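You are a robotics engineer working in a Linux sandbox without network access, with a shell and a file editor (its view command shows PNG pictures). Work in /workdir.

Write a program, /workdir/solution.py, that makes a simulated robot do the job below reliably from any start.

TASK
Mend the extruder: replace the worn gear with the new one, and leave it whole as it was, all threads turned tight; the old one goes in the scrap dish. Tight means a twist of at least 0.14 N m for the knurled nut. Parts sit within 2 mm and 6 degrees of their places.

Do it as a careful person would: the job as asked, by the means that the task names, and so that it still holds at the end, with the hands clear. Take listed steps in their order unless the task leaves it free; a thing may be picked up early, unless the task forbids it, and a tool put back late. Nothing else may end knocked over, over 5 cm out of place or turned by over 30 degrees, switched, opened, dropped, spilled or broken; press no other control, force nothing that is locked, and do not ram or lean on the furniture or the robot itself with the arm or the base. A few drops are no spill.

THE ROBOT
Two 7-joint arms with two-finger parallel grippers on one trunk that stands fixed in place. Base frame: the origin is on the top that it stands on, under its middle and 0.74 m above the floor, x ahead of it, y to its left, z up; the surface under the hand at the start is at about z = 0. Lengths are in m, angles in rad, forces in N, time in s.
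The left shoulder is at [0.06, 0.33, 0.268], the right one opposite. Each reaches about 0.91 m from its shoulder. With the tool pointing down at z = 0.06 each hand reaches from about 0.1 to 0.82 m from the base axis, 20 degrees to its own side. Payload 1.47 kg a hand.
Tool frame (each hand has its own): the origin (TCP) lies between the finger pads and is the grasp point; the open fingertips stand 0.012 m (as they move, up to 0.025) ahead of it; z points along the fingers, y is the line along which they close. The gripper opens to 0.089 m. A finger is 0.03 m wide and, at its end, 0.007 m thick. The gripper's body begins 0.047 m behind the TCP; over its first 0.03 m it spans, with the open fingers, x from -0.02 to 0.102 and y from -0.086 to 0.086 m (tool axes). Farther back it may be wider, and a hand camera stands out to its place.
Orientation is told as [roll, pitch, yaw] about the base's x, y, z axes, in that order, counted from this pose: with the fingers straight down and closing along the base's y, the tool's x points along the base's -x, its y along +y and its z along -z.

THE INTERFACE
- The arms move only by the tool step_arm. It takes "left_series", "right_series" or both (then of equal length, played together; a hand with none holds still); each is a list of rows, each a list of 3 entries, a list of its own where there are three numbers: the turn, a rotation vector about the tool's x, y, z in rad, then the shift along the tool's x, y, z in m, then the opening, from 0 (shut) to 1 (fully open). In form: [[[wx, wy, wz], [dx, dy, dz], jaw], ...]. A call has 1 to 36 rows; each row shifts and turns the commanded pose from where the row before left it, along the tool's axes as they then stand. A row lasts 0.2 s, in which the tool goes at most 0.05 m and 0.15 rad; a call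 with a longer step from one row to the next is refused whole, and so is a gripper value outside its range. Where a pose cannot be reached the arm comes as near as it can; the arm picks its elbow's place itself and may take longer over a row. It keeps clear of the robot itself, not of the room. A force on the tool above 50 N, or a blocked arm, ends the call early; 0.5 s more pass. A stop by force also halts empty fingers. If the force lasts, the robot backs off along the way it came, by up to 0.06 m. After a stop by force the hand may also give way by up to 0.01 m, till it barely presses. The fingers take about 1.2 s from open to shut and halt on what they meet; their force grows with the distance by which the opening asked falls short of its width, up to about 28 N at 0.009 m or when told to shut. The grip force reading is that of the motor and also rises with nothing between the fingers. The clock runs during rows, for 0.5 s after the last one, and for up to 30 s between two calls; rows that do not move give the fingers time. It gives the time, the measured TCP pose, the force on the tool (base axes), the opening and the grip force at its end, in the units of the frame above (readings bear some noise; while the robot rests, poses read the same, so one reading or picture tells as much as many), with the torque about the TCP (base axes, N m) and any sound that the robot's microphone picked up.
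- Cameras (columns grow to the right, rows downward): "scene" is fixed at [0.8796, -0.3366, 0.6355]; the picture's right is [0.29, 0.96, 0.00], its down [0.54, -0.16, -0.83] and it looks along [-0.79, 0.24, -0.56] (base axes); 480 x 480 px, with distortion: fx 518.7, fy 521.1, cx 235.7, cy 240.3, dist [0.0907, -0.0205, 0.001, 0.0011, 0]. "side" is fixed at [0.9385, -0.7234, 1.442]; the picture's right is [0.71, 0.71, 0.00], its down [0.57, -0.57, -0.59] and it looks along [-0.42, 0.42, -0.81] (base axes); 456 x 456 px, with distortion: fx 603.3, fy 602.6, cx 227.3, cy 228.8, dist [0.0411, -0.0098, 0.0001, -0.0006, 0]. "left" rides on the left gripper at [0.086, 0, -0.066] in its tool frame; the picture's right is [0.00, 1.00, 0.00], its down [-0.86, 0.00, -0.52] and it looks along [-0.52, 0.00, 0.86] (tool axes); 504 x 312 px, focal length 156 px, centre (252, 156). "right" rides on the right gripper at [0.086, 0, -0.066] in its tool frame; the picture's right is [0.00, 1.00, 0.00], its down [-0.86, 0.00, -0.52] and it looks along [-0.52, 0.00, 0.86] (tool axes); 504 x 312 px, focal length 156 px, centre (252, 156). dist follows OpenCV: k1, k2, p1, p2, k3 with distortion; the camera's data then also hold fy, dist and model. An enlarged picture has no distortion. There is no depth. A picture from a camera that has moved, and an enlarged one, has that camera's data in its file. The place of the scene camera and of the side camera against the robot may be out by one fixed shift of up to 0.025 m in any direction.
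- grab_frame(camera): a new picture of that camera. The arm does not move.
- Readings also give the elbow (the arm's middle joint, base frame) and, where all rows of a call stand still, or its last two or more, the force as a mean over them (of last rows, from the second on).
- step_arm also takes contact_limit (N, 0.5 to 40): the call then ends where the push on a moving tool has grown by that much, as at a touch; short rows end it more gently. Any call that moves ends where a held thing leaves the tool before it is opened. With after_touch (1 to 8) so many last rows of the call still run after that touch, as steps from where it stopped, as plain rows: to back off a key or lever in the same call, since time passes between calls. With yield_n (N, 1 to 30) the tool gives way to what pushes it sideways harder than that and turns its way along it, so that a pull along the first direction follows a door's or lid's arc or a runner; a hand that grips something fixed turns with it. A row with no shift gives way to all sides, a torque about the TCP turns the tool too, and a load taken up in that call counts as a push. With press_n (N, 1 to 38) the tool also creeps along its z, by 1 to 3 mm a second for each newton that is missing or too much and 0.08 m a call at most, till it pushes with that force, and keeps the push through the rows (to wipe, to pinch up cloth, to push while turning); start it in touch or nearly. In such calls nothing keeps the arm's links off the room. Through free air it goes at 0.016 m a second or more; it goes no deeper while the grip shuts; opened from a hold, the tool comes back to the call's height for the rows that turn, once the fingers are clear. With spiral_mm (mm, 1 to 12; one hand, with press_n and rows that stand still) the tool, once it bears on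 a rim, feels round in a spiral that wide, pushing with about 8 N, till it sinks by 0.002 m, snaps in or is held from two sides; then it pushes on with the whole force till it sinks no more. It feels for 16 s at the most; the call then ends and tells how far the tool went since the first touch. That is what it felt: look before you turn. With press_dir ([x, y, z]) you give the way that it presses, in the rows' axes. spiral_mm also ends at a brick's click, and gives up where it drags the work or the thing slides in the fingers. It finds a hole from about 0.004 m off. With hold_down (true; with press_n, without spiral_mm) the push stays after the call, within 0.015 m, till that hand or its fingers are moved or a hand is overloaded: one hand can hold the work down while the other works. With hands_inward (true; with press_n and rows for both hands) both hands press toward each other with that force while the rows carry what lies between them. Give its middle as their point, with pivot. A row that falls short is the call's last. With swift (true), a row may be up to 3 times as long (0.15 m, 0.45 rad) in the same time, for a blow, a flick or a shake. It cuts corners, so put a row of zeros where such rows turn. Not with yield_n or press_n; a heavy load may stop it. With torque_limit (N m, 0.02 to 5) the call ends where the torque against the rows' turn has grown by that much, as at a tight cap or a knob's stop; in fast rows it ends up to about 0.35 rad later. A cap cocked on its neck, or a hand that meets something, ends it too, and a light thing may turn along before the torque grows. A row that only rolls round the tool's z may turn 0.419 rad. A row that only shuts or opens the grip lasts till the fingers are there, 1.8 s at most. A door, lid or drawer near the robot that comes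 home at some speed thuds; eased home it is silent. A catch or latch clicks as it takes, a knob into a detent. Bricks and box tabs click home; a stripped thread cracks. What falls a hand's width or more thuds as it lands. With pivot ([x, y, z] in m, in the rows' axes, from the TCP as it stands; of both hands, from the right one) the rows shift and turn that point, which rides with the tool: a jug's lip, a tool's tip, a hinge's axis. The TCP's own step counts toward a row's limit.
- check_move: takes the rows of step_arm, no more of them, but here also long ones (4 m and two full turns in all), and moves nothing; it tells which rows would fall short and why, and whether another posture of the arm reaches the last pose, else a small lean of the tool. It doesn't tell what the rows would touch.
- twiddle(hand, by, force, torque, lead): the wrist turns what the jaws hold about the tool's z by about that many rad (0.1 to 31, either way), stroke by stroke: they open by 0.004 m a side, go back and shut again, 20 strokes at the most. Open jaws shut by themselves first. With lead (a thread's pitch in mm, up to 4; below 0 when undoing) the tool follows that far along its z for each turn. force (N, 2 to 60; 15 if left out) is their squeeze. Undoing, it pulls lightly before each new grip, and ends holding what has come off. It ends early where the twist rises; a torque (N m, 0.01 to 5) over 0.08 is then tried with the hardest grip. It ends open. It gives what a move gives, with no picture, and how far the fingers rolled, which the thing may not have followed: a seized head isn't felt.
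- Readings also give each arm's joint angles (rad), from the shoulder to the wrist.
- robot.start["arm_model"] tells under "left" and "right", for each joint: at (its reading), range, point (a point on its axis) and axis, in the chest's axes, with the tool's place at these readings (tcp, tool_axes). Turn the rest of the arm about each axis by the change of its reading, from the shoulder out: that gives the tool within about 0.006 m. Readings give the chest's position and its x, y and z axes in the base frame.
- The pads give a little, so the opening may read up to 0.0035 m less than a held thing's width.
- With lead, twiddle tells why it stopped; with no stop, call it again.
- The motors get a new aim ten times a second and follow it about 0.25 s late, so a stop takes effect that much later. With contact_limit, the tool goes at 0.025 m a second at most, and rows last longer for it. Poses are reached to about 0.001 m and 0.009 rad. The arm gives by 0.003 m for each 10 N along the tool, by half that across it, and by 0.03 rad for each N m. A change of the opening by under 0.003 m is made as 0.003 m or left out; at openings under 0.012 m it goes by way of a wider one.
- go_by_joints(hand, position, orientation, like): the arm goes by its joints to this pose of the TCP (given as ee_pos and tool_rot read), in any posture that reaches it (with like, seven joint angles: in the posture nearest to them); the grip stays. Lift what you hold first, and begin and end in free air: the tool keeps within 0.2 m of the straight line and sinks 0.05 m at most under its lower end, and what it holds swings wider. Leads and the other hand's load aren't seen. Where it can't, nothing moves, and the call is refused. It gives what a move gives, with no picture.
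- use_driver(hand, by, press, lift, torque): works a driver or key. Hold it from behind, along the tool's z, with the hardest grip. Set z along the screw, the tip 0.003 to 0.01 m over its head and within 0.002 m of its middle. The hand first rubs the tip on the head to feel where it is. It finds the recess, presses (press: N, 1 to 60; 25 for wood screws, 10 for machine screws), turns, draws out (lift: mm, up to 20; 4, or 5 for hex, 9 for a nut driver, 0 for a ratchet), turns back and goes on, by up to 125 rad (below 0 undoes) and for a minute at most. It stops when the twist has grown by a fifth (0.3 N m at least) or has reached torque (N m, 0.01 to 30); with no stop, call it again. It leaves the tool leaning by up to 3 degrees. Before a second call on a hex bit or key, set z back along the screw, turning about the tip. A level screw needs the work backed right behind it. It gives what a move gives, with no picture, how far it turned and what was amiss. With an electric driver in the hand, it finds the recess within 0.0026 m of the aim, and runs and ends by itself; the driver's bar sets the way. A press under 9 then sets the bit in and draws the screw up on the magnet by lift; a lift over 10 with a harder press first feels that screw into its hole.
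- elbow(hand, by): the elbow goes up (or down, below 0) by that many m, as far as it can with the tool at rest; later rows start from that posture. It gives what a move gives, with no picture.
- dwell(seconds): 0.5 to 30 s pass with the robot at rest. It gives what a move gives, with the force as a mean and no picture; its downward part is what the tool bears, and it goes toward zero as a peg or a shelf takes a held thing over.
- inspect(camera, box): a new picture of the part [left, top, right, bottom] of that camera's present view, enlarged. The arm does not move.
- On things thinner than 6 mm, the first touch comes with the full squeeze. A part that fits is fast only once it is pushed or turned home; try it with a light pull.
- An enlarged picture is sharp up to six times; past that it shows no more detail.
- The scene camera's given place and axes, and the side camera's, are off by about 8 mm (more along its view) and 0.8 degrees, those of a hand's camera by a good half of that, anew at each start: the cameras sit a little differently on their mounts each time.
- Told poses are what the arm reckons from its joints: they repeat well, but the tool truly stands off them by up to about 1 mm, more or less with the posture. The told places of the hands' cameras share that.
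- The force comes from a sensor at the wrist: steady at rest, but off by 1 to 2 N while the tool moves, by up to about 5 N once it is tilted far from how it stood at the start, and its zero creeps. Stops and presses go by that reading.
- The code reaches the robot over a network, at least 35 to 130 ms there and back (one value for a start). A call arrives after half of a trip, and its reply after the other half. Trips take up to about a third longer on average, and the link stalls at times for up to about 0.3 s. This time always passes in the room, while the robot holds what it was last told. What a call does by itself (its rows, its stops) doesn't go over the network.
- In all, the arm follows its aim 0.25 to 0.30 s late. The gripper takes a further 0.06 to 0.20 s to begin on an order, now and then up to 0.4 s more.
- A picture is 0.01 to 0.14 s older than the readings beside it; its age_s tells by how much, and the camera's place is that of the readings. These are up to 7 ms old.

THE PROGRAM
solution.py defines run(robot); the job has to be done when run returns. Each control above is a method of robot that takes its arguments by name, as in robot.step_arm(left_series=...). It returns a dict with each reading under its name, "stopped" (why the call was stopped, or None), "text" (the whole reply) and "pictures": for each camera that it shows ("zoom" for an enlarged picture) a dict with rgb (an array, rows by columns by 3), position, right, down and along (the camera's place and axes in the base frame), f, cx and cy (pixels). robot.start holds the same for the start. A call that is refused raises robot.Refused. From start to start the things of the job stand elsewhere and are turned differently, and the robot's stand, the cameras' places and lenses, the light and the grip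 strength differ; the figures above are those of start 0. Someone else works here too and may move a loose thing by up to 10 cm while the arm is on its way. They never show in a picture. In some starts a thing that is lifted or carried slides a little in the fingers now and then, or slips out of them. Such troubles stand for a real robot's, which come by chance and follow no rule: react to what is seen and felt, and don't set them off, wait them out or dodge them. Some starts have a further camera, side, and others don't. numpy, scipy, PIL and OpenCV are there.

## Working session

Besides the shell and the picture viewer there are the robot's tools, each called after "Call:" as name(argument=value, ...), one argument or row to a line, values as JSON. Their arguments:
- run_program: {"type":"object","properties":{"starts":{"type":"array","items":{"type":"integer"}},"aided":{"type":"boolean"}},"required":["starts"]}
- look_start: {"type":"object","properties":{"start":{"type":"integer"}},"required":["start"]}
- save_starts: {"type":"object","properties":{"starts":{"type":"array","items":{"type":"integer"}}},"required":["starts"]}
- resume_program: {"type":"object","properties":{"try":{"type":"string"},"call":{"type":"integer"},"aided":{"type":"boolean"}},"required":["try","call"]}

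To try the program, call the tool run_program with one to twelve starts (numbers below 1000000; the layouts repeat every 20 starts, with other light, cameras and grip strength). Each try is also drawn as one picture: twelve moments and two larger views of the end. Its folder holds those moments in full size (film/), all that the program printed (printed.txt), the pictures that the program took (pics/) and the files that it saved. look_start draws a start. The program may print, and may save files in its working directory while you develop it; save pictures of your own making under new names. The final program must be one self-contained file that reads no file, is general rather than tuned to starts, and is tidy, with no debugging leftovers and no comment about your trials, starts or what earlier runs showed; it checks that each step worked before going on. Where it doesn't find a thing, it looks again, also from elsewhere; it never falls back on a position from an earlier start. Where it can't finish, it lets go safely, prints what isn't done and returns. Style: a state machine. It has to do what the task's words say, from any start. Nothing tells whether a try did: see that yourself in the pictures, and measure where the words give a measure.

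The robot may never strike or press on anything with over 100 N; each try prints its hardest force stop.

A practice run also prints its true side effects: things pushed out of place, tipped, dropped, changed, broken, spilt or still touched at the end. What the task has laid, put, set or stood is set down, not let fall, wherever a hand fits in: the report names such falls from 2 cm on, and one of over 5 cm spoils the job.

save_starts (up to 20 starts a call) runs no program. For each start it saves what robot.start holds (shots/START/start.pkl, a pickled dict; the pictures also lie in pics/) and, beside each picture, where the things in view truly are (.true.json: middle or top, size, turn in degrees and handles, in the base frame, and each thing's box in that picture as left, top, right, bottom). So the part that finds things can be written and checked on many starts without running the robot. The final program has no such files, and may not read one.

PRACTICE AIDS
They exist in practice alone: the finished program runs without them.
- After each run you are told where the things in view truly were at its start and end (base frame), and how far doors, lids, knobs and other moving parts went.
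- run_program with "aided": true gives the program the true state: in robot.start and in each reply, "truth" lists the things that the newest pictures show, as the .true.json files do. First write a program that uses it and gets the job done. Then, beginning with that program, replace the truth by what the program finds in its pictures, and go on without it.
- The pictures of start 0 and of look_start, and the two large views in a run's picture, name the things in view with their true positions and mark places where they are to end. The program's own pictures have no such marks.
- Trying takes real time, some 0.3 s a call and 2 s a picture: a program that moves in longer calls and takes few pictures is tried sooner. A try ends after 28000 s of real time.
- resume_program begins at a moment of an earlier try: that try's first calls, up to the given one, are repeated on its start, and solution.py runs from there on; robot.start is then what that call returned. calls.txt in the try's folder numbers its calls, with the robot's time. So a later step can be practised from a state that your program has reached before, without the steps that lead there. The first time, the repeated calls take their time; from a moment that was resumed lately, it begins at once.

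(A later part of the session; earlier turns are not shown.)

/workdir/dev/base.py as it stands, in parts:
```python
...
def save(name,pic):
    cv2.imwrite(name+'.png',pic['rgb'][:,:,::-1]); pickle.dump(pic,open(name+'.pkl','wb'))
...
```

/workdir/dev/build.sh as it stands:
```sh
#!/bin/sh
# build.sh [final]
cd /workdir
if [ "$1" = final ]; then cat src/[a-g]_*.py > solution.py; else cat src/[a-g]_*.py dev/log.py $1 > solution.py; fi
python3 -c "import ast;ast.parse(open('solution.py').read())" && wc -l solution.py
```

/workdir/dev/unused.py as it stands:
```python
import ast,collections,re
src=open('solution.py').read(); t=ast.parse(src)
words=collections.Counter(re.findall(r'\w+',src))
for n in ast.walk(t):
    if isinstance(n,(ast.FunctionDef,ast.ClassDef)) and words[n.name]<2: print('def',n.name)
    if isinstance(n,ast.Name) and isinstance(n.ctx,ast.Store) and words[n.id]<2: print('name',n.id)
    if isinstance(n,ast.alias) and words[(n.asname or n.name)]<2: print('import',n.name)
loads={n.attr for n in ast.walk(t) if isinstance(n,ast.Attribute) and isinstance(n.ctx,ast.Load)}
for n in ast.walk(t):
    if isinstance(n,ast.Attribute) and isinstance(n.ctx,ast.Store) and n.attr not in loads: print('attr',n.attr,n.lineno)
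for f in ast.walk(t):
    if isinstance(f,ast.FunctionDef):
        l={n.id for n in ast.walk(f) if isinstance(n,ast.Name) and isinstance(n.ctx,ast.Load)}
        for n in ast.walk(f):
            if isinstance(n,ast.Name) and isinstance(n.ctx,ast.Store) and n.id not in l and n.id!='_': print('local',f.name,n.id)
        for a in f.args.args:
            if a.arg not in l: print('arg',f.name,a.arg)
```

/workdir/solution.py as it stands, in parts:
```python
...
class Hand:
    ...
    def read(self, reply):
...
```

Call:
run_program(
  starts=[173,174,175,176,177,178,179,180,181,182,183,192],
)

```text
start 173: the program ran to its end; ended at 698 s after 510 calls; force stops 0; side effects: none; picture: runs/067_start173/film.png
truly, at the start (base frame, m): extruder middle [0.246, -0.132, 0.045], turned 128.0 degrees; new gear middle [0.375, 0.055, 0.015], turned -104.0 degrees; extruder cover middle [0.244, -0.129, 0.08], turned 128.0 degrees; knurled nut middle [0.267, -0.158, 0.09], turned 128.0 degrees; knurled nut middle [0.221, -0.1, 0.09], turned 128.0 degrees; worn gear middle [0.24, -0.124, 0.067], turned 128.0 degrees; scrap dish top [0.316, 0.043, 0.01], turned 174.0 degrees; scrap dish middle [0.315, 0.043, 0.017], turned -6.0 degrees; parts board middle [0.308, 0.11, 0.009], turned 63.0 degrees
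truly, at the end (base frame, m): extruder middle [0.245, -0.129, 0.045], turned 127.0 degrees; new gear middle [0.239, -0.121, 0.067], turned -148.0 degrees; extruder cover middle [0.242, -0.126, 0.08], turned 128.0 degrees; knurled nut middle [0.265, -0.155, 0.09], turned -137.0 degrees; knurled nut middle [0.22, -0.097, 0.09], turned 154.0 degrees; worn gear middle [0.279, 0.024, 0.015], turned 126.0 degrees; scrap dish top [0.293, 0.039, 0.008], turned 161.0 degrees; scrap dish middle [0.293, 0.038, 0.015], turned -19.0 degrees; parts board middle [0.308, 0.11, 0.009], turned 63.0 degrees
The extruder is mended.

start 174: the program ran to its end; ended at 712 s after 536 calls; force stops 0; side effects: none; picture: runs/067_start174/film.png
truly, at the start (base frame, m): extruder middle [0.293, -0.171, 0.045], turned 118.0 degrees; new gear middle [0.452, 0.048, 0.015], turned -28.0 degrees; extruder cover middle [0.291, -0.167, 0.08], turned 118.0 degrees; knurled nut middle [0.309, -0.2, 0.09], turned 118.0 degrees; knurled nut middle [0.274, -0.134, 0.09], turned 118.0 degrees; worn gear middle [0.288, -0.162, 0.067], turned 118.0 degrees; scrap dish top [0.369, 0.057, 0.01], turned -116.0 degrees; parts board middle [0.41, 0.037, 0.009], turned 64.0 degrees; scrap dish middle [0.369, 0.057, 0.017], turned 64.0 degrees
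truly, at the end (base frame, m): extruder middle [0.291, -0.168, 0.045], turned 118.0 degrees; new gear middle [0.286, -0.159, 0.067], turned -53.0 degrees; extruder cover middle [0.289, -0.164, 0.08], turned 118.0 degrees; knurled nut middle [0.306, -0.197, 0.09], turned 121.0 degrees; knurled nut middle [0.271, -0.132, 0.09], turned -129.0 degrees; worn gear middle [0.368, 0.057, 0.019], turned 106.0 degrees; scrap dish top [0.369, 0.057, 0.01], turned -116.0 degrees; scrap dish middle [0.369, 0.057, 0.017], turned 64.0 degrees; parts board middle [0.41, 0.037, 0.009], turned 64.0 degrees
The extruder is mended.

start 175: the program ran to its end; ended at 744 s after 519 calls; force stops 0; side effects: none; picture: runs/067_start175/film.png
truly, at the start (base frame, m): extruder middle [0.318, -0.024, 0.045], turned 126.0 degrees; new gear middle [0.442, 0.235, 0.015], turned 157.0 degrees; extruder cover middle [0.315, -0.021, 0.08], turned 126.0 degrees; knurled nut middle [0.337, -0.051, 0.09], turned 126.0 degrees; knurled nut middle [0.294, 0.009, 0.09], turned 126.0 degrees; worn gear middle [0.312, -0.016, 0.067], turned 126.0 degrees; scrap dish top [0.325, 0.187, 0.01], turned -87.0 degrees; scrap dish middle [0.325, 0.187, 0.017], turned 93.0 degrees; parts board middle [0.355, 0.213, 0.009], turned 75.0 degrees
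truly, at the end (base frame, m): extruder middle [0.316, -0.025, 0.045], turned 125.0 degrees; new gear middle [0.311, -0.017, 0.067], turned -136.0 degrees; extruder cover middle [0.314, -0.022, 0.08], turned 125.0 degrees; knurled nut middle [0.335, -0.052, 0.09], turned 79.0 degrees; knurled nut middle [0.292, 0.009, 0.09], turned 89.0 degrees; worn gear middle [0.323, 0.187, 0.019], turned 45.0 degrees; scrap dish top [0.325, 0.187, 0.01], turned -87.0 degrees; scrap dish middle [0.325, 0.187, 0.017], turned 93.0 degrees; parts board middle [0.355, 0.213, 0.009], turned 75.0 degrees; orange t-shirt middle [0.335, 0.616, 0.026], its own corners (two of the hem, then the upper outer ends) [[0.424, 0.569, 0.002], [0.307, 0.687, 0.002], [0.288, 0.665, 0.016], [0.357, 0.542, 0.001]], the middle of its top edge [0.227, 0.68, 0.008], 20% lying open
fit_cover: a finger met something beside the cover
The extruder is mended.

start 176: the program ran to its end; ended at 731 s after 555 calls; force stops 0; side effects: none; picture: runs/067_start176/film.png
truly, at the start (base frame, m): extruder middle [0.236, -0.144, 0.045], turned 88.0 degrees; new gear middle [0.31, 0.064, 0.015], turned -132.0 degrees; extruder cover middle [0.236, -0.14, 0.08], turned 88.0 degrees; knurled nut middle [0.234, -0.177, 0.09], turned 88.0 degrees; knurled nut middle [0.237, -0.103, 0.09], turned 88.0 degrees; worn gear middle [0.236, -0.134, 0.067], turned 88.0 degrees; scrap dish top [0.306, -0.024, 0.01], turned 1.0 degrees; scrap dish middle [0.306, -0.024, 0.017], turned -179.0 degrees; parts board middle [0.244, 0.033, 0.009], turned 84.0 degrees
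truly, at the end (base frame, m): extruder middle [0.235, -0.14, 0.045], turned 88.0 degrees; new gear middle [0.235, -0.13, 0.067], turned -151.0 degrees; extruder cover middle [0.235, -0.136, 0.08], turned 88.0 degrees; knurled nut middle [0.233, -0.173, 0.09], turned -140.0 degrees; knurled nut middle [0.237, -0.099, 0.09], turned -155.0 degrees; worn gear middle [0.306, -0.023, 0.019], turned 130.0 degrees; scrap dish top [0.306, -0.024, 0.01], turned 1.0 degrees; scrap dish middle [0.306, -0.024, 0.017], turned -179.0 degrees; parts board middle [0.244, 0.033, 0.009], turned 84.0 degrees
park_cover: the cover has slipped out
start_nut: the nut has slipped out
The extruder is mended.

start 177: the program ran to its end; ended at 726 s after 542 calls; force stops 0; side effects: none; picture: runs/067_start177/film.png
truly, at the start (base frame, m): extruder middle [0.228, -0.143, 0.045], turned 48.0 degrees; new gear middle [0.443, 0.149, 0.015], turned 64.0 degrees; extruder cover middle [0.231, -0.14, 0.08], turned 48.0 degrees; knurled nut middle [0.206, -0.167, 0.09], turned 48.0 degrees; knurled nut middle [0.256, -0.112, 0.09], turned 48.0 degrees; scrap dish top [0.299, 0.131, 0.01], turned -122.0 degrees; parts board middle [0.361, 0.155, 0.009], turned 77.0 degrees; scrap dish middle [0.299, 0.131, 0.017], turned 58.0 degrees
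truly, at the end (base frame, m): extruder middle [0.226, -0.139, 0.045], turned 49.0 degrees; new gear middle [0.233, -0.132, 0.067], turned -37.0 degrees; extruder cover middle [0.229, -0.136, 0.08], turned 49.0 degrees; knurled nut middle [0.205, -0.164, 0.09], turned -131.0 degrees; knurled nut middle [0.253, -0.108, 0.09], turned 52.0 degrees; worn gear middle [0.299, 0.13, 0.019], turned 105.0 degrees; scrap dish top [0.299, 0.131, 0.01], turned -122.0 degrees; scrap dish middle [0.299, 0.131, 0.017], turned 58.0 degrees; parts board middle [0.361, 0.155, 0.009], turned 77.0 degrees
The extruder is mended.

start 178: the program ran to its end; ended at 805 s after 565 calls; force stops 0; side effects: none; picture: runs/067_start178/film.png
truly, at the start (base frame, m): extruder middle [0.349, -0.217, 0.045], turned 86.0 degrees; new gear middle [0.324, -0.033, 0.015], turned -85.0 degrees; extruder cover middle [0.349, -0.213, 0.08], turned 86.0 degrees; knurled nut middle [0.346, -0.25, 0.09], turned 86.0 degrees; knurled nut middle [0.352, -0.176, 0.09], turned 86.0 degrees; worn gear middle [0.35, -0.207, 0.067], turned 86.0 degrees; scrap dish top [0.258, 0.046, 0.01], turned -38.0 degrees; scrap dish middle [0.258, 0.046, 0.017], turned 142.0 degrees; parts board middle [0.23, -0.007, 0.009], turned 97.0 degrees
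truly, at the end (base frame, m): extruder middle [0.349, -0.215, 0.045], turned 86.0 degrees; new gear middle [0.349, -0.205, 0.067], turned -119.0 degrees; extruder cover middle [0.349, -0.21, 0.08], turned 85.0 degrees; knurled nut middle [0.346, -0.247, 0.09], turned 107.0 degrees; knurled nut middle [0.352, -0.174, 0.09], turned -138.0 degrees; worn gear middle [0.259, 0.045, 0.019], turned 91.0 degrees; scrap dish top [0.259, 0.046, 0.01], turned -38.0 degrees; scrap dish middle [0.259, 0.046, 0.017], turned 142.0 degrees; parts board middle [0.23, -0.008, 0.009], turned 97.0 degrees
The extruder is mended.

start 179: the program ran to its end; ended at 757 s after 538 calls; force stops 0; side effects: none; picture: runs/067_start179/film.png
truly, at the start (base frame, m): extruder middle [0.204, 0.028, 0.045], turned 29.0 degrees; new gear middle [0.353, 0.193, 0.015], turned -131.0 degrees; extruder cover middle [0.207, 0.03, 0.08], turned 29.0 degrees; knurled nut middle [0.175, 0.013, 0.09], turned 29.0 degrees; knurled nut middle [0.24, 0.048, 0.09], turned 29.0 degrees; worn gear middle [0.213, 0.033, 0.067], turned 29.0 degrees; scrap dish top [0.222, 0.21, 0.01], turned -94.0 degrees; orange t-shirt middle [0.285, 0.616, 0.026], its own corners (two of the hem, then the upper outer ends) [[0.374, 0.569, 0.002], [0.257, 0.687, 0.002], [0.238, 0.665, 0.016], [0.308, 0.542, 0.001]], the middle of its top edge [0.177, 0.68, 0.008], 20% lying open; parts board middle [0.278, 0.219, 0.009], turned 100.0 degrees; scrap dish middle [0.222, 0.21, 0.017], turned 86.0 degrees
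truly, at the end (base frame, m): extruder middle [0.206, 0.024, 0.045], turned 24.0 degrees; new gear middle [0.215, 0.028, 0.067], turned -157.0 degrees; extruder cover middle [0.21, 0.026, 0.08], turned 24.0 degrees; knurled nut middle [0.176, 0.01, 0.09], turned 153.0 degrees; knurled nut middle [0.243, 0.04, 0.09], turned -61.0 degrees; worn gear middle [0.221, 0.209, 0.019], turned 42.0 degrees; scrap dish top [0.222, 0.21, 0.01], turned -94.0 degrees; scrap dish middle [0.222, 0.21, 0.017], turned 86.0 degrees; parts board middle [0.278, 0.219, 0.009], turned 100.0 degrees; orange t-shirt middle [0.285, 0.616, 0.026], its own corners (two of the hem, then the upper outer ends) [[0.374, 0.569, 0.002], [0.257, 0.687, 0.002], [0.238, 0.665, 0.016], [0.308, 0.542, 0.001]], the middle of its top edge [0.177, 0.68, 0.008], 20% lying open
The extruder is mended.

start 180: the program ran to its end; ended at 707 s after 548 calls; force stops 0; side effects: none; picture: runs/067_start180/film.png
truly, at the start (base frame, m): extruder middle [0.271, -0.154, 0.045], turned 110.0 degrees; new gear middle [0.434, 0.092, 0.015], turned 76.0 degrees; extruder cover middle [0.269, -0.15, 0.08], turned 110.0 degrees; knurled nut middle [0.282, -0.185, 0.09], turned 110.0 degrees; knurled nut middle [0.256, -0.115, 0.09], turned 110.0 degrees; worn gear middle [0.267, -0.145, 0.067], turned 110.0 degrees; scrap dish top [0.332, 0.079, 0.01], turned 135.0 degrees; scrap dish middle [0.332, 0.079, 0.017], turned -45.0 degrees; parts board middle [0.409, 0.098, 0.009], turned 87.0 degrees
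truly, at the end (base frame, m): extruder middle [0.27, -0.155, 0.045], turned 109.0 degrees; new gear middle [0.267, -0.145, 0.067], turned 33.0 degrees; extruder cover middle [0.269, -0.151, 0.08], turned 109.0 degrees; knurled nut middle [0.281, -0.186, 0.09], turned 168.0 degrees; knurled nut middle [0.257, -0.116, 0.09], turned 72.0 degrees; worn gear middle [0.332, 0.079, 0.019], turned 175.0 degrees; scrap dish top [0.332, 0.079, 0.01], turned 135.0 degrees; scrap dish middle [0.332, 0.079, 0.017], turned -45.0 degrees; parts board middle [0.409, 0.098, 0.009], turned 87.0 degrees
start_nut: the nut does not stand between the fingers
The extruder is mended.

start 181: the program ran to its end; ended at 765 s after 538 calls; force stops 0; side effects: none; picture: runs/067_start181/film.png
truly, at the start (base frame, m): extruder middle [0.214, -0.116, 0.045], turned 52.0 degrees; new gear middle [0.313, 0.089, 0.015], turned 116.0 degrees; extruder cover middle [0.217, -0.113, 0.08], turned 52.0 degrees; knurled nut middle [0.194, -0.142, 0.09], turned 52.0 degrees; knurled nut middle [0.239, -0.084, 0.09], turned 52.0 degrees; worn gear middle [0.22, -0.108, 0.067], turned 52.0 degrees; scrap dish top [0.242, 0.044, 0.01], turned -54.0 degrees; parts board middle [0.264, 0.064, 0.009], turned 116.0 degrees; scrap dish middle [0.242, 0.044, 0.017], turned 126.0 degrees
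truly, at the end (base frame, m): extruder middle [0.213, -0.115, 0.045], turned 55.0 degrees; new gear middle [0.219, -0.106, 0.067], turned -18.0 degrees; extruder cover middle [0.215, -0.111, 0.08], turned 55.0 degrees; knurled nut middle [0.194, -0.142, 0.09], turned 161.0 degrees; knurled nut middle [0.236, -0.081, 0.09], turned 25.0 degrees; worn gear middle [0.241, 0.044, 0.019], turned 175.0 degrees; scrap dish top [0.242, 0.044, 0.01], turned -54.0 degrees; scrap dish middle [0.242, 0.044, 0.017], turned 126.0 degrees; parts board middle [0.264, 0.064, 0.009], turned 117.0 degrees
The extruder is mended.

start 182: the program ran to its end; ended at 732 s after 546 calls; force stops 0; side effects: none; picture: runs/067_start182/film.png
truly, at the start (base frame, m): extruder middle [0.281, -0.217, 0.045], turned 120.0 degrees; new gear middle [0.33, 0.055, 0.015], turned -75.0 degrees; extruder cover middle [0.279, -0.214, 0.08], turned 120.0 degrees; knurled nut middle [0.297, -0.246, 0.09], turned 120.0 degrees; knurled nut middle [0.26, -0.182, 0.09], turned 120.0 degrees; worn gear middle [0.276, -0.209, 0.067], turned 120.0 degrees; scrap dish top [0.258, 0.008, 0.01], turned 8.0 degrees; parts board middle [0.303, 0.05, 0.009], turned 103.0 degrees; scrap dish middle [0.258, 0.008, 0.017], turned -172.0 degrees
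truly, at the end (base frame, m): extruder middle [0.28, -0.212, 0.045], turned 121.0 degrees; new gear middle [0.275, -0.204, 0.067], turned -135.0 degrees; extruder cover middle [0.279, -0.209, 0.08], turned 121.0 degrees; knurled nut middle [0.297, -0.24, 0.09], turned 2.0 degrees; knurled nut middle [0.259, -0.177, 0.09], turned -128.0 degrees; worn gear middle [0.258, 0.009, 0.019], turned 132.0 degrees; scrap dish top [0.258, 0.008, 0.01], turned 8.0 degrees; scrap dish middle [0.258, 0.008, 0.017], turned -172.0 degrees; parts board middle [0.303, 0.05, 0.009], turned 103.0 degrees
The extruder is mended.

start 183: the program ran to its end; ended at 811 s after 572 calls; force stops 0; side effects: none; picture: runs/067_start183/film.png
truly, at the start (base frame, m): extruder middle [0.381, -0.181, 0.045], turned 105.0 degrees; new gear middle [0.389, 0.016, 0.015], turned -85.0 degrees; extruder cover middle [0.38, -0.177, 0.08], turned 105.0 degrees; knurled nut middle [0.389, -0.213, 0.09], turned 105.0 degrees; knurled nut middle [0.37, -0.141, 0.09], turned 105.0 degrees; worn gear middle [0.378, -0.171, 0.067], turned 105.0 degrees; scrap dish top [0.264, 0.047, 0.01], turned -112.0 degrees; scrap dish middle [0.264, 0.047, 0.017], turned 68.0 degrees; parts board middle [0.305, 0.03, 0.009], turned 68.0 degrees
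truly, at the end (base frame, m): extruder middle [0.379, -0.181, 0.045], turned 106.0 degrees; new gear middle [0.376, -0.171, 0.067], turned -29.0 degrees; extruder cover middle [0.377, -0.177, 0.08], turned 106.0 degrees; knurled nut middle [0.388, -0.213, 0.09], turned 29.0 degrees; knurled nut middle [0.367, -0.141, 0.09], turned 62.0 degrees; worn gear middle [0.263, 0.047, 0.019], turned 28.0 degrees; scrap dish top [0.264, 0.047, 0.01], turned -112.0 degrees; scrap dish middle [0.264, 0.047, 0.017], turned 68.0 degrees; parts board middle [0.305, 0.03, 0.009], turned 68.0 degrees; orange t-shirt middle [0.285, 0.466, 0.026], its own corners (two of the hem, then the upper outer ends) [[0.374, 0.419, 0.002], [0.257, 0.537, 0.002], [0.238, 0.515, 0.016], [0.308, 0.392, 0.001]], the middle of its top edge [0.177, 0.53, 0.008], 20% lying open
The extruder is mended.

start 192: the program ran to its end; ended at 766 s after 563 calls; force stops 0; side effects: none; picture: runs/067_start192/film.png
truly, at the start (base frame, m): extruder middle [0.363, -0.046, 0.045], turned 91.0 degrees; new gear middle [0.44, 0.178, 0.009], turned 28.0 degrees; extruder cover middle [0.363, -0.042, 0.08], turned 91.0 degrees; knurled nut middle [0.364, -0.079, 0.09], turned 91.0 degrees; knurled nut middle [0.362, -0.005, 0.09], turned 91.0 degrees; worn gear middle [0.363, -0.036, 0.067], turned 91.0 degrees; scrap dish top [0.338, 0.105, 0.01], turned 54.0 degrees; scrap dish middle [0.338, 0.105, 0.017], turned -126.0 degrees; parts board middle [0.371, 0.113, 0.009], turned 73.0 degrees
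truly, at the end (base frame, m): extruder middle [0.364, -0.046, 0.045], turned 90.0 degrees; new gear middle [0.364, -0.035, 0.067], turned -39.0 degrees; extruder cover middle [0.363, -0.042, 0.08], turned 90.0 degrees; knurled nut middle [0.364, -0.079, 0.09], turned 79.0 degrees; knurled nut middle [0.363, -0.005, 0.09], turned -6.0 degrees; worn gear middle [0.338, 0.104, 0.019], turned 176.0 degrees; scrap dish top [0.338, 0.105, 0.01], turned 54.0 degrees; scrap dish middle [0.338, 0.105, 0.017], turned -126.0 degrees; parts board middle [0.371, 0.113, 0.009], turned 73.0 degrees
park_nut: stopped in row 22 (left hand): the held thing left the tool; the commanded pose is now the measured one
start_nut: stopped in row 8 (left hand): the held thing left the tool; the commanded pose is now the measured one
The extruder is mended.
```

```bash
cd /workdir; dev/build.sh final; python3 dev/unused.py | grep -v '^def'; awk 'length>120' solution.py; grep -n "open(\|pickle\|truth\|imwrite\|print(" solution.py; grep -n "#" solution.py | cut -c1-130; grep -niE "start [0-9]|trial|earlier|debug|tuned" solution.py; python3 -m pyflakes solution.py 2>&1 | head; md5sum solution.py
```

```text
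1707 solution.py
1675:            print(f'{action.__name__}: {trouble}')
1677:            print(f'{action.__name__}: the pictures could not be evaluated ({error})')
1696:            print(lost)
1701:            print('The extruder is mended.')
1703:            print('Not done:', ', '.join(step.value for step in list(State)[list(State).index(state):-1]))
24:# ---------------------------------------------------------------- poses
95:# ---------------------------------------------------------------- the parts' edges
96:# An edge model takes the camera's place in the part's frame and gives points with their tangents.
222:# ---------------------------------------------------------------- fitting edges to pictures
383:# ---------------------------------------------------------------- the hand
571:# ---------------------------------------------------------------- finding parts in pictures
735:# ---------------------------------------------------------------- looking for, taking and placing things
777:    # ---- moving
893:    # ---- looking
1094:    # ---- handling
1305:# ---------------------------------------------------------------- the job
1355:    # ---- getting ready
1431:    # ---- turning a nut
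1565:    # ---- the cover and the gears
1668:    # ---- the state machine
python3.13: No module named pyflakes
384099e1f3da9093767c01dca2bef200  solution.py
```

Call:
run_program(
  starts=[184,185,186,187,188,189,190,191,193,194,195,196],
)

```text
start 184: the program ran to its end; ended at 708 s after 533 calls; force stops 0; side effects: none; picture: runs/068_start184/film.png
truly, at the start (base frame, m): extruder middle [0.362, -0.018, 0.045], turned 176.0 degrees; new gear middle [0.306, 0.195, 0.009], turned 108.0 degrees; extruder cover middle [0.358, -0.018, 0.08], turned 176.0 degrees; knurled nut middle [0.395, -0.021, 0.09], turned 176.0 degrees; knurled nut middle [0.322, -0.015, 0.09], turned 176.0 degrees; worn gear middle [0.352, -0.017, 0.067], turned 176.0 degrees; scrap dish top [0.196, 0.152, 0.01], turned -81.0 degrees; parts board middle [0.209, 0.195, 0.009], turned 135.0 degrees; scrap dish middle [0.196, 0.152, 0.017], turned 99.0 degrees
truly, at the end (base frame, m): extruder middle [0.362, -0.02, 0.045], turned 175.0 degrees; new gear middle [0.352, -0.02, 0.067], turned 49.0 degrees; extruder cover middle [0.358, -0.02, 0.08], turned 175.0 degrees; knurled nut middle [0.394, -0.023, 0.09], turned -151.0 degrees; knurled nut middle [0.321, -0.017, 0.09], turned 141.0 degrees; worn gear middle [0.196, 0.152, 0.019], turned -126.0 degrees; scrap dish top [0.196, 0.152, 0.01], turned -81.0 degrees; scrap dish middle [0.196, 0.152, 0.017], turned 99.0 degrees; parts board middle [0.209, 0.195, 0.009], turned 135.0 degrees
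The extruder is mended.

start 185: the program ran to its end; ended at 835 s after 596 calls; force stops 0; side effects: none; picture: runs/068_start185/film.png
truly, at the start (base frame, m): extruder middle [0.262, -0.18, 0.045], turned 39.0 degrees; new gear middle [0.301, 0.044, 0.015], turned -18.0 degrees; extruder cover middle [0.265, -0.177, 0.08], turned 39.0 degrees; knurled nut middle [0.236, -0.2, 0.09], turned 39.0 degrees; knurled nut middle [0.293, -0.154, 0.09], turned 39.0 degrees; worn gear middle [0.269, -0.173, 0.067], turned 39.0 degrees; scrap dish top [0.212, 0.022, 0.01], turned 148.0 degrees; parts board middle [0.239, 0.011, 0.009], turned 114.0 degrees; scrap dish middle [0.212, 0.022, 0.017], turned -32.0 degrees
truly, at the end (base frame, m): extruder middle [0.259, -0.177, 0.045], turned 37.0 degrees; new gear middle [0.267, -0.171, 0.067], turned -22.0 degrees; extruder cover middle [0.262, -0.174, 0.08], turned 37.0 degrees; knurled nut middle [0.232, -0.197, 0.09], turned 56.0 degrees; knurled nut middle [0.291, -0.153, 0.09], turned 77.0 degrees; worn gear middle [0.212, 0.021, 0.019], turned 105.0 degrees; scrap dish top [0.212, 0.022, 0.01], turned 148.0 degrees; scrap dish middle [0.212, 0.022, 0.017], turned -32.0 degrees; parts board middle [0.239, 0.011, 0.009], turned 114.0 degrees
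fit_cover: stopped in row 7 (left hand): the held thing left the tool; the commanded pose is now the measured one
start_nut: stopped in row 5 (left hand): the held thing left the tool; the commanded pose is now the measured one
start_nut: stopped in row 1 (left hand): the held thing left the tool; the commanded pose is now the measured one
The extruder is mended.

start 186: the program ran to its end; ended at 807 s after 591 calls; force stops 0; side effects: none; picture: runs/068_start186/film.png
truly, at the start (base frame, m): extruder middle [0.267, -0.045, 0.045], turned -179.0 degrees; new gear middle [0.353, 0.145, 0.01], turned 147.0 degrees; extruder cover middle [0.263, -0.045, 0.08], turned -179.0 degrees; knurled nut middle [0.3, -0.045, 0.09], turned -179.0 degrees; knurled nut middle [0.226, -0.046, 0.09], turned -179.0 degrees; worn gear middle [0.257, -0.046, 0.067], turned -179.0 degrees; scrap dish top [0.168, 0.084, 0.009], turned 33.0 degrees; parts board middle [0.246, 0.15, 0.009], turned 93.0 degrees; scrap dish middle [0.168, 0.083, 0.016], turned -147.0 degrees
truly, at the end (base frame, m): extruder middle [0.266, -0.047, 0.045], turned -179.0 degrees; new gear middle [0.256, -0.047, 0.067], turned -61.0 degrees; extruder cover middle [0.262, -0.047, 0.08], turned -179.0 degrees; knurled nut middle [0.299, -0.047, 0.09], turned 131.0 degrees; knurled nut middle [0.225, -0.048, 0.09], turned 140.0 degrees; worn gear middle [0.169, 0.082, 0.018], turned -102.0 degrees; scrap dish top [0.169, 0.085, 0.009], turned 33.0 degrees; scrap dish middle [0.169, 0.084, 0.016], turned -147.0 degrees; parts board middle [0.246, 0.15, 0.009], turned 93.0 degrees; orange t-shirt middle [0.235, 0.566, 0.026], its own corners (two of the hem, then the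 upper outer ends) [[0.324, 0.519, 0.002], [0.207, 0.637, 0.002], [0.188, 0.615, 0.016], [0.258, 0.492, 0.001]], the middle of its top edge [0.127, 0.63, 0.008], 20% lying open
fit_gear: the new gear did not lie well in the fingers
The extruder is mended.

start 187: the program ran to its end; ended at 760 s after 562 calls; force stops 0; side effects: none; picture: runs/068_start187/film.png
truly, at the start (base frame, m): extruder middle [0.423, -0.081, 0.045], turned 111.0 degrees; new gear middle [0.384, 0.174, 0.015], turned 91.0 degrees; extruder cover middle [0.421, -0.077, 0.08], turned 111.0 degrees; knurled nut middle [0.434, -0.112, 0.09], turned 111.0 degrees; knurled nut middle [0.408, -0.042, 0.09], turned 111.0 degrees; worn gear middle [0.419, -0.071, 0.067], turned 111.0 degrees; scrap dish top [0.238, 0.119, 0.01], turned -123.0 degrees; parts board middle [0.329, 0.174, 0.009], turned 91.0 degrees; scrap dish middle [0.238, 0.119, 0.017], turned 57.0 degrees
truly, at the end (base frame, m): extruder middle [0.423, -0.082, 0.045], turned 109.0 degrees; new gear middle [0.42, -0.072, 0.067], turned 143.0 degrees; extruder cover middle [0.422, -0.079, 0.08], turned 109.0 degrees; knurled nut middle [0.433, -0.113, 0.09], turned 165.0 degrees; knurled nut middle [0.41, -0.043, 0.09], turned -29.0 degrees; worn gear middle [0.238, 0.118, 0.019], turned 109.0 degrees; scrap dish top [0.238, 0.119, 0.01], turned -123.0 degrees; scrap dish middle [0.238, 0.119, 0.017], turned 57.0 degrees; orange t-shirt middle [0.335, 0.566, 0.026], its own corners (two of the hem, then the upper outer ends) [[0.424, 0.519, 0.002], [0.307, 0.637, 0.002], [0.288, 0.615, 0.016], [0.357, 0.492, 0.001]], the middle of its top edge [0.227, 0.63, 0.008], 20% lying open; parts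 board middle [0.329, 0.174, 0.009], turned 91.0 degrees
fit_gear: the new gear did not lie well in the fingers
The extruder is mended.

start 188: the program ran to its end; ended at 710 s after 531 calls; force stops 0; side effects: none; picture: runs/068_start188/film.png
truly, at the start (base frame, m): extruder middle [0.356, -0.181, 0.045], turned 61.0 degrees; new gear middle [0.444, 0.119, 0.015], turned -150.0 degrees; extruder cover middle [0.357, -0.178, 0.08], turned 61.0 degrees; knurled nut middle [0.34, -0.21, 0.09], turned 61.0 degrees; knurled nut middle [0.375, -0.145, 0.09], turned 61.0 degrees; worn gear middle [0.36, -0.172, 0.067], turned 61.0 degrees; scrap dish top [0.329, 0.038, 0.01], turned 84.0 degrees; scrap dish middle [0.329, 0.038, 0.017], turned -96.0 degrees; parts board middle [0.361, 0.097, 0.009], turned 108.0 degrees
truly, at the end (base frame, m): extruder middle [0.352, -0.182, 0.045], turned 60.0 degrees; new gear middle [0.357, -0.173, 0.067], turned -139.0 degrees; extruder cover middle [0.354, -0.178, 0.08], turned 59.0 degrees; knurled nut middle [0.335, -0.21, 0.09], turned 46.0 degrees; knurled nut middle [0.373, -0.146, 0.09], turned 56.0 degrees; worn gear middle [0.329, 0.038, 0.019], turned 43.0 degrees; scrap dish top [0.329, 0.038, 0.01], turned 84.0 degrees; scrap dish middle [0.329, 0.038, 0.017], turned -96.0 degrees; parts board middle [0.361, 0.097, 0.009], turned 108.0 degrees; orange t-shirt middle [0.335, 0.516, 0.026], its own corners (two of the hem, then the upper outer ends) [[0.424, 0.469, 0.002], [0.307, 0.587, 0.002], [0.288, 0.565, 0.016], [0.358, 0.442, 0.001]], the middle of its top edge [0.227, 0.58, 0.008], 20% lying open
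The extruder is mended.

start 189: the program ran to its end; ended at 757 s after 567 calls; force stops 0; side effects: none; picture: runs/068_start189/film.png
truly, at the start (base frame, m): extruder middle [0.345, -0.126, 0.045], turned 106.0 degrees; new gear middle [0.474, 0.128, 0.015], turned -137.0 degrees; extruder cover middle [0.344, -0.122, 0.08], turned 106.0 degrees; knurled nut middle [0.354, -0.158, 0.09], turned 106.0 degrees; knurled nut middle [0.333, -0.087, 0.09], turned 106.0 degrees; worn gear middle [0.342, -0.116, 0.067], turned 106.0 degrees; scrap dish top [0.302, 0.133, 0.01], turned 97.0 degrees; scrap dish middle [0.302, 0.133, 0.017], turned -83.0 degrees; parts board middle [0.393, 0.165, 0.009], turned 83.0 degrees
truly, at the end (base frame, m): extruder middle [0.341, -0.128, 0.045], turned 106.0 degrees; new gear middle [0.339, -0.119, 0.067], turned -81.0 degrees; extruder cover middle [0.34, -0.124, 0.08], turned 106.0 degrees; knurled nut middle [0.351, -0.16, 0.09], turned 84.0 degrees; knurled nut middle [0.33, -0.089, 0.09], turned 9.0 degrees; worn gear middle [0.301, 0.132, 0.019], turned 57.0 degrees; scrap dish top [0.302, 0.133, 0.01], turned 97.0 degrees; scrap dish middle [0.302, 0.133, 0.017], turned -83.0 degrees; orange t-shirt middle [0.385, 0.566, 0.026], its own corners (two of the hem, then the upper outer ends) [[0.474, 0.519, 0.002], [0.357, 0.637, 0.002], [0.338, 0.615, 0.016], [0.408, 0.492, 0.001]], the middle of its top edge [0.277, 0.63, 0.008], 20% lying open; parts board middle [0.393, 0.165, 0.009], turned 83.0 degrees
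fit_cover: stopped in row 9 (right hand): the held thing left the tool; the commanded pose is now the measured one
The extruder is mended.

start 190: the program ran to its end; ended at 744 s after 525 calls; force stops 0; side effects: none; picture: runs/068_start190/film.png
truly, at the start (base frame, m): extruder middle [0.4, -0.118, 0.045], turned 32.0 degrees; new gear middle [0.407, 0.12, 0.015], turned 144.0 degrees; extruder cover middle [0.403, -0.116, 0.08], turned 32.0 degrees; knurled nut middle [0.372, -0.136, 0.09], turned 32.0 degrees; knurled nut middle [0.435, -0.097, 0.09], turned 32.0 degrees; worn gear middle [0.408, -0.113, 0.067], turned 32.0 degrees; scrap dish top [0.282, 0.12, 0.009], turned 134.0 degrees; parts board middle [0.33, 0.077, 0.009], turned 118.0 degrees; scrap dish middle [0.282, 0.121, 0.016], turned -46.0 degrees
truly, at the end (base frame, m): extruder middle [0.397, -0.119, 0.045], turned 32.0 degrees; new gear middle [0.405, -0.113, 0.067], turned 119.0 degrees; extruder cover middle [0.401, -0.117, 0.08], turned 32.0 degrees; knurled nut middle [0.369, -0.136, 0.09], turned 71.0 degrees; knurled nut middle [0.432, -0.097, 0.09], turned -121.0 degrees; worn gear middle [0.28, 0.147, 0.015], turned 81.0 degrees; scrap dish top [0.286, 0.132, 0.008], turned 123.0 degrees; scrap dish middle [0.286, 0.132, 0.015], turned -57.0 degrees; parts board middle [0.33, 0.077, 0.009], turned 118.0 degrees; orange t-shirt middle [0.335, 0.516, 0.026], its own corners (two of the hem, then the upper outer ends) [[0.424, 0.469, 0.002], [0.307, 0.587, 0.002], [0.288, 0.565, 0.016], [0.358, 0.442, 0.001]], the middle of its top edge [0.227, 0.58, 0.008], 20% lying open
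The extruder is mended.

start 191: the program ran to its end; ended at 754 s after 540 calls; force stops 0; side effects: none; picture: runs/068_start191/film.png
truly, at the start (base frame, m): extruder middle [0.34, -0.141, 0.045], turned 8.0 degrees; new gear middle [0.351, 0.049, 0.015], turned -104.0 degrees; extruder cover middle [0.344, -0.14, 0.08], turned 8.0 degrees; knurled nut middle [0.307, -0.145, 0.09], turned 8.0 degrees; knurled nut middle [0.381, -0.135, 0.09], turned 8.0 degrees; worn gear middle [0.35, -0.139, 0.067], turned 8.0 degrees; scrap dish top [0.244, 0.023, 0.01], turned -96.0 degrees; parts board middle [0.309, 0.009, 0.009], turned 71.0 degrees; scrap dish middle [0.244, 0.023, 0.017], turned 84.0 degrees
truly, at the end (base frame, m): extruder middle [0.343, -0.14, 0.045], turned 6.0 degrees; new gear middle [0.353, -0.14, 0.067], turned -50.0 degrees; extruder cover middle [0.347, -0.14, 0.08], turned 6.0 degrees; knurled nut middle [0.31, -0.144, 0.09], turned 97.0 degrees; knurled nut middle [0.384, -0.136, 0.09], turned 171.0 degrees; worn gear middle [0.245, 0.023, 0.019], turned -51.0 degrees; scrap dish top [0.244, 0.023, 0.01], turned -96.0 degrees; scrap dish middle [0.244, 0.023, 0.017], turned 84.0 degrees; parts board middle [0.309, 0.009, 0.009], turned 71.0 degrees
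The extruder is mended.

start 193: the program ran to its end; ended at 722 s after 525 calls; force stops 0; side effects: none; picture: runs/068_start193/film.png
truly, at the start (base frame, m): extruder middle [0.246, -0.132, 0.045], turned 128.0 degrees; new gear middle [0.375, 0.055, 0.015], turned -104.0 degrees; extruder cover middle [0.244, -0.129, 0.08], turned 128.0 degrees; knurled nut middle [0.267, -0.158, 0.09], turned 128.0 degrees; knurled nut middle [0.221, -0.1, 0.09], turned 128.0 degrees; worn gear middle [0.24, -0.124, 0.067], turned 128.0 degrees; scrap dish top [0.316, 0.043, 0.01], turned 174.0 degrees; scrap dish middle [0.315, 0.043, 0.017], turned -6.0 degrees; parts board middle [0.308, 0.11, 0.009], turned 63.0 degrees
truly, at the end (base frame, m): extruder middle [0.246, -0.128, 0.045], turned 128.0 degrees; new gear middle [0.24, -0.12, 0.067], turned -149.0 degrees; extruder cover middle [0.244, -0.125, 0.08], turned 128.0 degrees; knurled nut middle [0.267, -0.154, 0.09], turned -73.0 degrees; knurled nut middle [0.221, -0.096, 0.09], turned -107.0 degrees; worn gear middle [0.275, 0.025, 0.015], turned 126.0 degrees; scrap dish top [0.291, 0.039, 0.008], turned 160.0 degrees; scrap dish middle [0.291, 0.038, 0.015], turned -20.0 degrees; parts board middle [0.308, 0.11, 0.009], turned 63.0 degrees
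The extruder is mended.

start 194: the program ran to its end; ended at 745 s after 555 calls; force stops 0; side effects: none; picture: runs/068_start194/film.png
truly, at the start (base frame, m): extruder middle [0.293, -0.171, 0.045], turned 118.0 degrees; new gear middle [0.452, 0.048, 0.015], turned -28.0 degrees; extruder cover middle [0.291, -0.167, 0.08], turned 118.0 degrees; knurled nut middle [0.308, -0.2, 0.09], turned 118.0 degrees; knurled nut middle [0.274, -0.134, 0.09], turned 118.0 degrees; worn gear middle [0.288, -0.162, 0.067], turned 118.0 degrees; scrap dish top [0.369, 0.057, 0.01], turned -116.0 degrees; scrap dish middle [0.369, 0.057, 0.017], turned 64.0 degrees; parts board middle [0.41, 0.037, 0.009], turned 64.0 degrees
truly, at the end (base frame, m): extruder middle [0.292, -0.167, 0.045], turned 117.0 degrees; new gear middle [0.288, -0.158, 0.067], turned -54.0 degrees; extruder cover middle [0.29, -0.163, 0.08], turned 117.0 degrees; knurled nut middle [0.307, -0.196, 0.09], turned 53.0 degrees; knurled nut middle [0.274, -0.13, 0.09], turned 96.0 degrees; worn gear middle [0.368, 0.056, 0.019], turned 105.0 degrees; scrap dish top [0.369, 0.057, 0.01], turned -116.0 degrees; scrap dish middle [0.369, 0.057, 0.017], turned 64.0 degrees; parts board middle [0.41, 0.037, 0.009], turned 64.0 degrees
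The extruder is mended.

start 195: the program ran to its end; ended at 709 s after 509 calls; force stops 0; side effects: none; picture: runs/068_start195/film.png
truly, at the start (base frame, m): extruder middle [0.318, -0.024, 0.045], turned 126.0 degrees; new gear middle [0.442, 0.235, 0.015], turned 157.0 degrees; extruder cover middle [0.315, -0.021, 0.08], turned 126.0 degrees; knurled nut middle [0.337, -0.051, 0.09], turned 126.0 degrees; knurled nut middle [0.294, 0.009, 0.09], turned 126.0 degrees; worn gear middle [0.312, -0.016, 0.067], turned 126.0 degrees; scrap dish top [0.326, 0.187, 0.01], turned -87.0 degrees; scrap dish middle [0.326, 0.187, 0.017], turned 93.0 degrees; parts board middle [0.355, 0.213, 0.009], turned 75.0 degrees
truly, at the end (base frame, m): extruder middle [0.316, -0.025, 0.045], turned 126.0 degrees; new gear middle [0.31, -0.017, 0.067], turned -137.0 degrees; extruder cover middle [0.314, -0.022, 0.08], turned 126.0 degrees; knurled nut middle [0.336, -0.052, 0.09], turned 116.0 degrees; knurled nut middle [0.292, 0.008, 0.09], turned -159.0 degrees; worn gear middle [0.324, 0.187, 0.019], turned 55.0 degrees; scrap dish top [0.326, 0.187, 0.01], turned -87.0 degrees; scrap dish middle [0.326, 0.187, 0.017], turned 93.0 degrees; parts board middle [0.355, 0.213, 0.009], turned 75.0 degrees; orange t-shirt middle [0.335, 0.616, 0.026], its own corners (two of the hem, then the upper outer ends) [[0.424, 0.569, 0.002], [0.307, 0.687, 0.002], [0.288, 0.665, 0.016], [0.358, 0.542, 0.001]], the middle of its top edge [0.227, 0.68, 0.008], 20% lying open
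The extruder is mended.

start 196: the program ran to its end; ended at 738 s after 543 calls; force stops 0; side effects: none; picture: runs/068_start196/film.png
truly, at the start (base frame, m): extruder middle [0.236, -0.144, 0.045], turned 88.0 degrees; new gear middle [0.31, 0.064, 0.015], turned -132.0 degrees; extruder cover middle [0.236, -0.14, 0.08], turned 88.0 degrees; knurled nut middle [0.234, -0.177, 0.09], turned 88.0 degrees; knurled nut middle [0.237, -0.103, 0.09], turned 88.0 degrees; worn gear middle [0.236, -0.134, 0.067], turned 88.0 degrees; scrap dish top [0.306, -0.024, 0.01], turned 1.0 degrees; scrap dish middle [0.306, -0.024, 0.017], turned -179.0 degrees; parts board middle [0.244, 0.033, 0.009], turned 84.0 degrees
truly, at the end (base frame, m): extruder middle [0.234, -0.143, 0.045], turned 88.0 degrees; new gear middle [0.235, -0.133, 0.067], turned -159.0 degrees; extruder cover middle [0.235, -0.139, 0.08], turned 88.0 degrees; knurled nut middle [0.233, -0.176, 0.09], turned 146.0 degrees; knurled nut middle [0.236, -0.102, 0.09], turned 114.0 degrees; worn gear middle [0.306, -0.022, 0.019], turned 131.0 degrees; scrap dish top [0.306, -0.024, 0.01], turned 1.0 degrees; scrap dish middle [0.306, -0.024, 0.017], turned -179.0 degrees; parts board middle [0.244, 0.033, 0.009], turned 84.0 degrees
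The extruder is mended.
```

```bash
cd /workdir; md5sum solution.py runs/068_start196/solution.py; ls runs/068_start185/film | tail -3; grep -h "torque asked\|twist" runs/067_start17[34]/log.txt | sed 's/  */ /g' | cut -c1-260 | head -4; for r in runs/067*; do echo -n "$(grep -c 'torque asked for' $r/log.txt) "; done; echo; python3 - <<'E'
from PIL import Image
import glob
fs=sorted(glob.glob('/workdir/runs/068_*/film.png'))
M=Image.new('RGB',(4*400,3*400))
for k,f in enumerate(fs): M.paste(Image.open(f).crop((120,600,520,1000)),(k%4*400,k//4*400))
M.save('/workdir/dev/ends_068.png')
E
```

```text
384099e1f3da9093767c01dca2bef200  solution.py
384099e1f3da9093767c01dca2bef200  runs/068_start196/solution.py
09_593s.png
10_775s.png
11_835s.png
 549.4 . l [ 267.5 -156.6 111.6] y2.58 wr0.72 q3 0.38 ex0.15 F [-0.3 -0.1 -0.1] Tz -0.04 w 0.0336 the twist at the wrist rose to the torque asked for ['fingers rolled: 0.175', 'strokes: 2']
 685.0 . l [220.3 -96.2 110.9] y2.95 wr1.08 q3 0.40 ex0.10 F [-0.1 0.2 -0.5] Tz -0.04 w 0.0325 the twist at the wrist rose to the torque asked for ['fingers rolled: 0.017', 'strokes: 2']
 569.6 . l [ 306.5 -198.3 110.3] y2.75 wr0.77 q3 0.04 ex0.14 F [-0.3 0. 0.3] Tz 0.01 w 0.0328 the twist at the wrist rose to the torque asked for ['fingers rolled: 0.157', 'strokes: 2']
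 699.0 . l [ 271.6 -131.2 110.4] y2.71 wr0.78 q3 0.27 ex0.13 F [-0.3 0.1 0.5] Tz 0.01 w 0.0335 the twist at the wrist rose to the torque asked for ['fingers rolled: 0.279', 'strokes: 2']
2 2 2 2 2 2 2 2 2 2 2 2 
```

View /workdir/dev/ends_068.png

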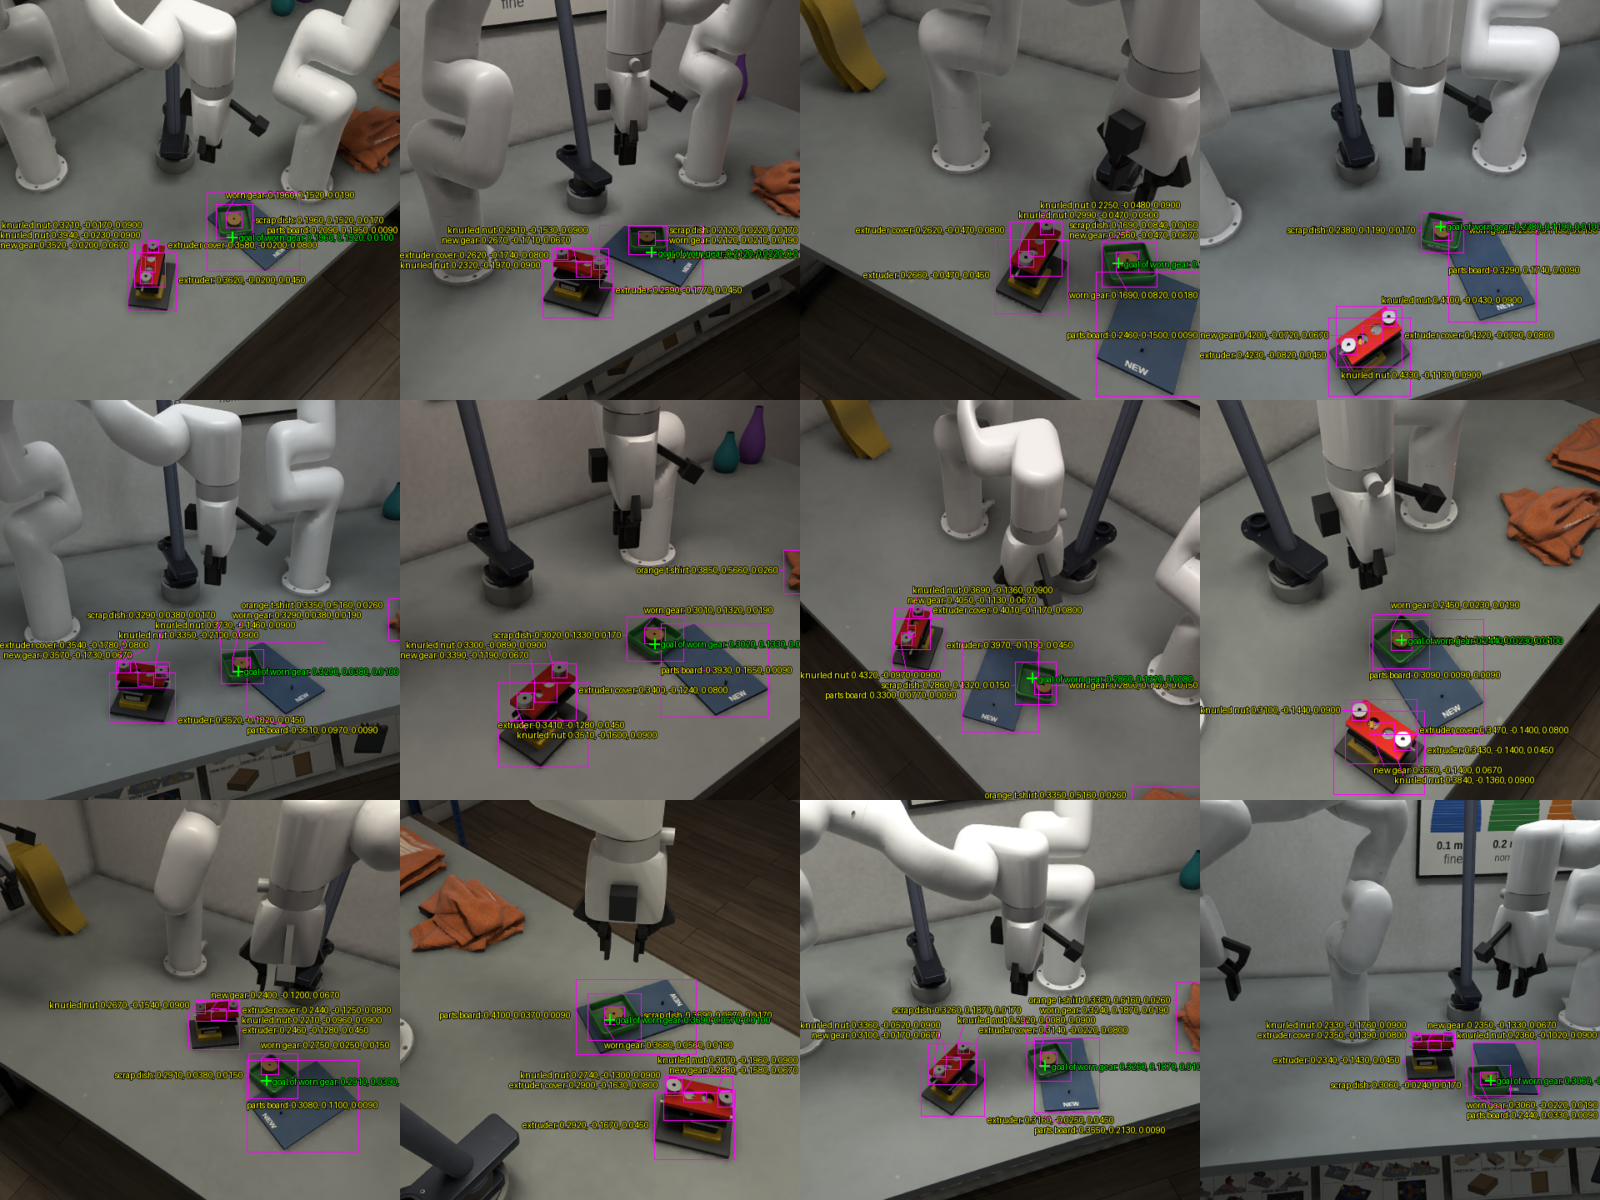

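```bash
cd /workdir && md5sum solution.py && wc -l solution.py && python3 -c "import ast;ast.parse(open('solution.py').read());print('parses')" && grep -nE "open\(|pickle|np\.load|imread|imwrite|truth" solution.py | head
```

```text
384099e1f3da9093767c01dca2bef200  solution.py
1707 solution.py
parses
```

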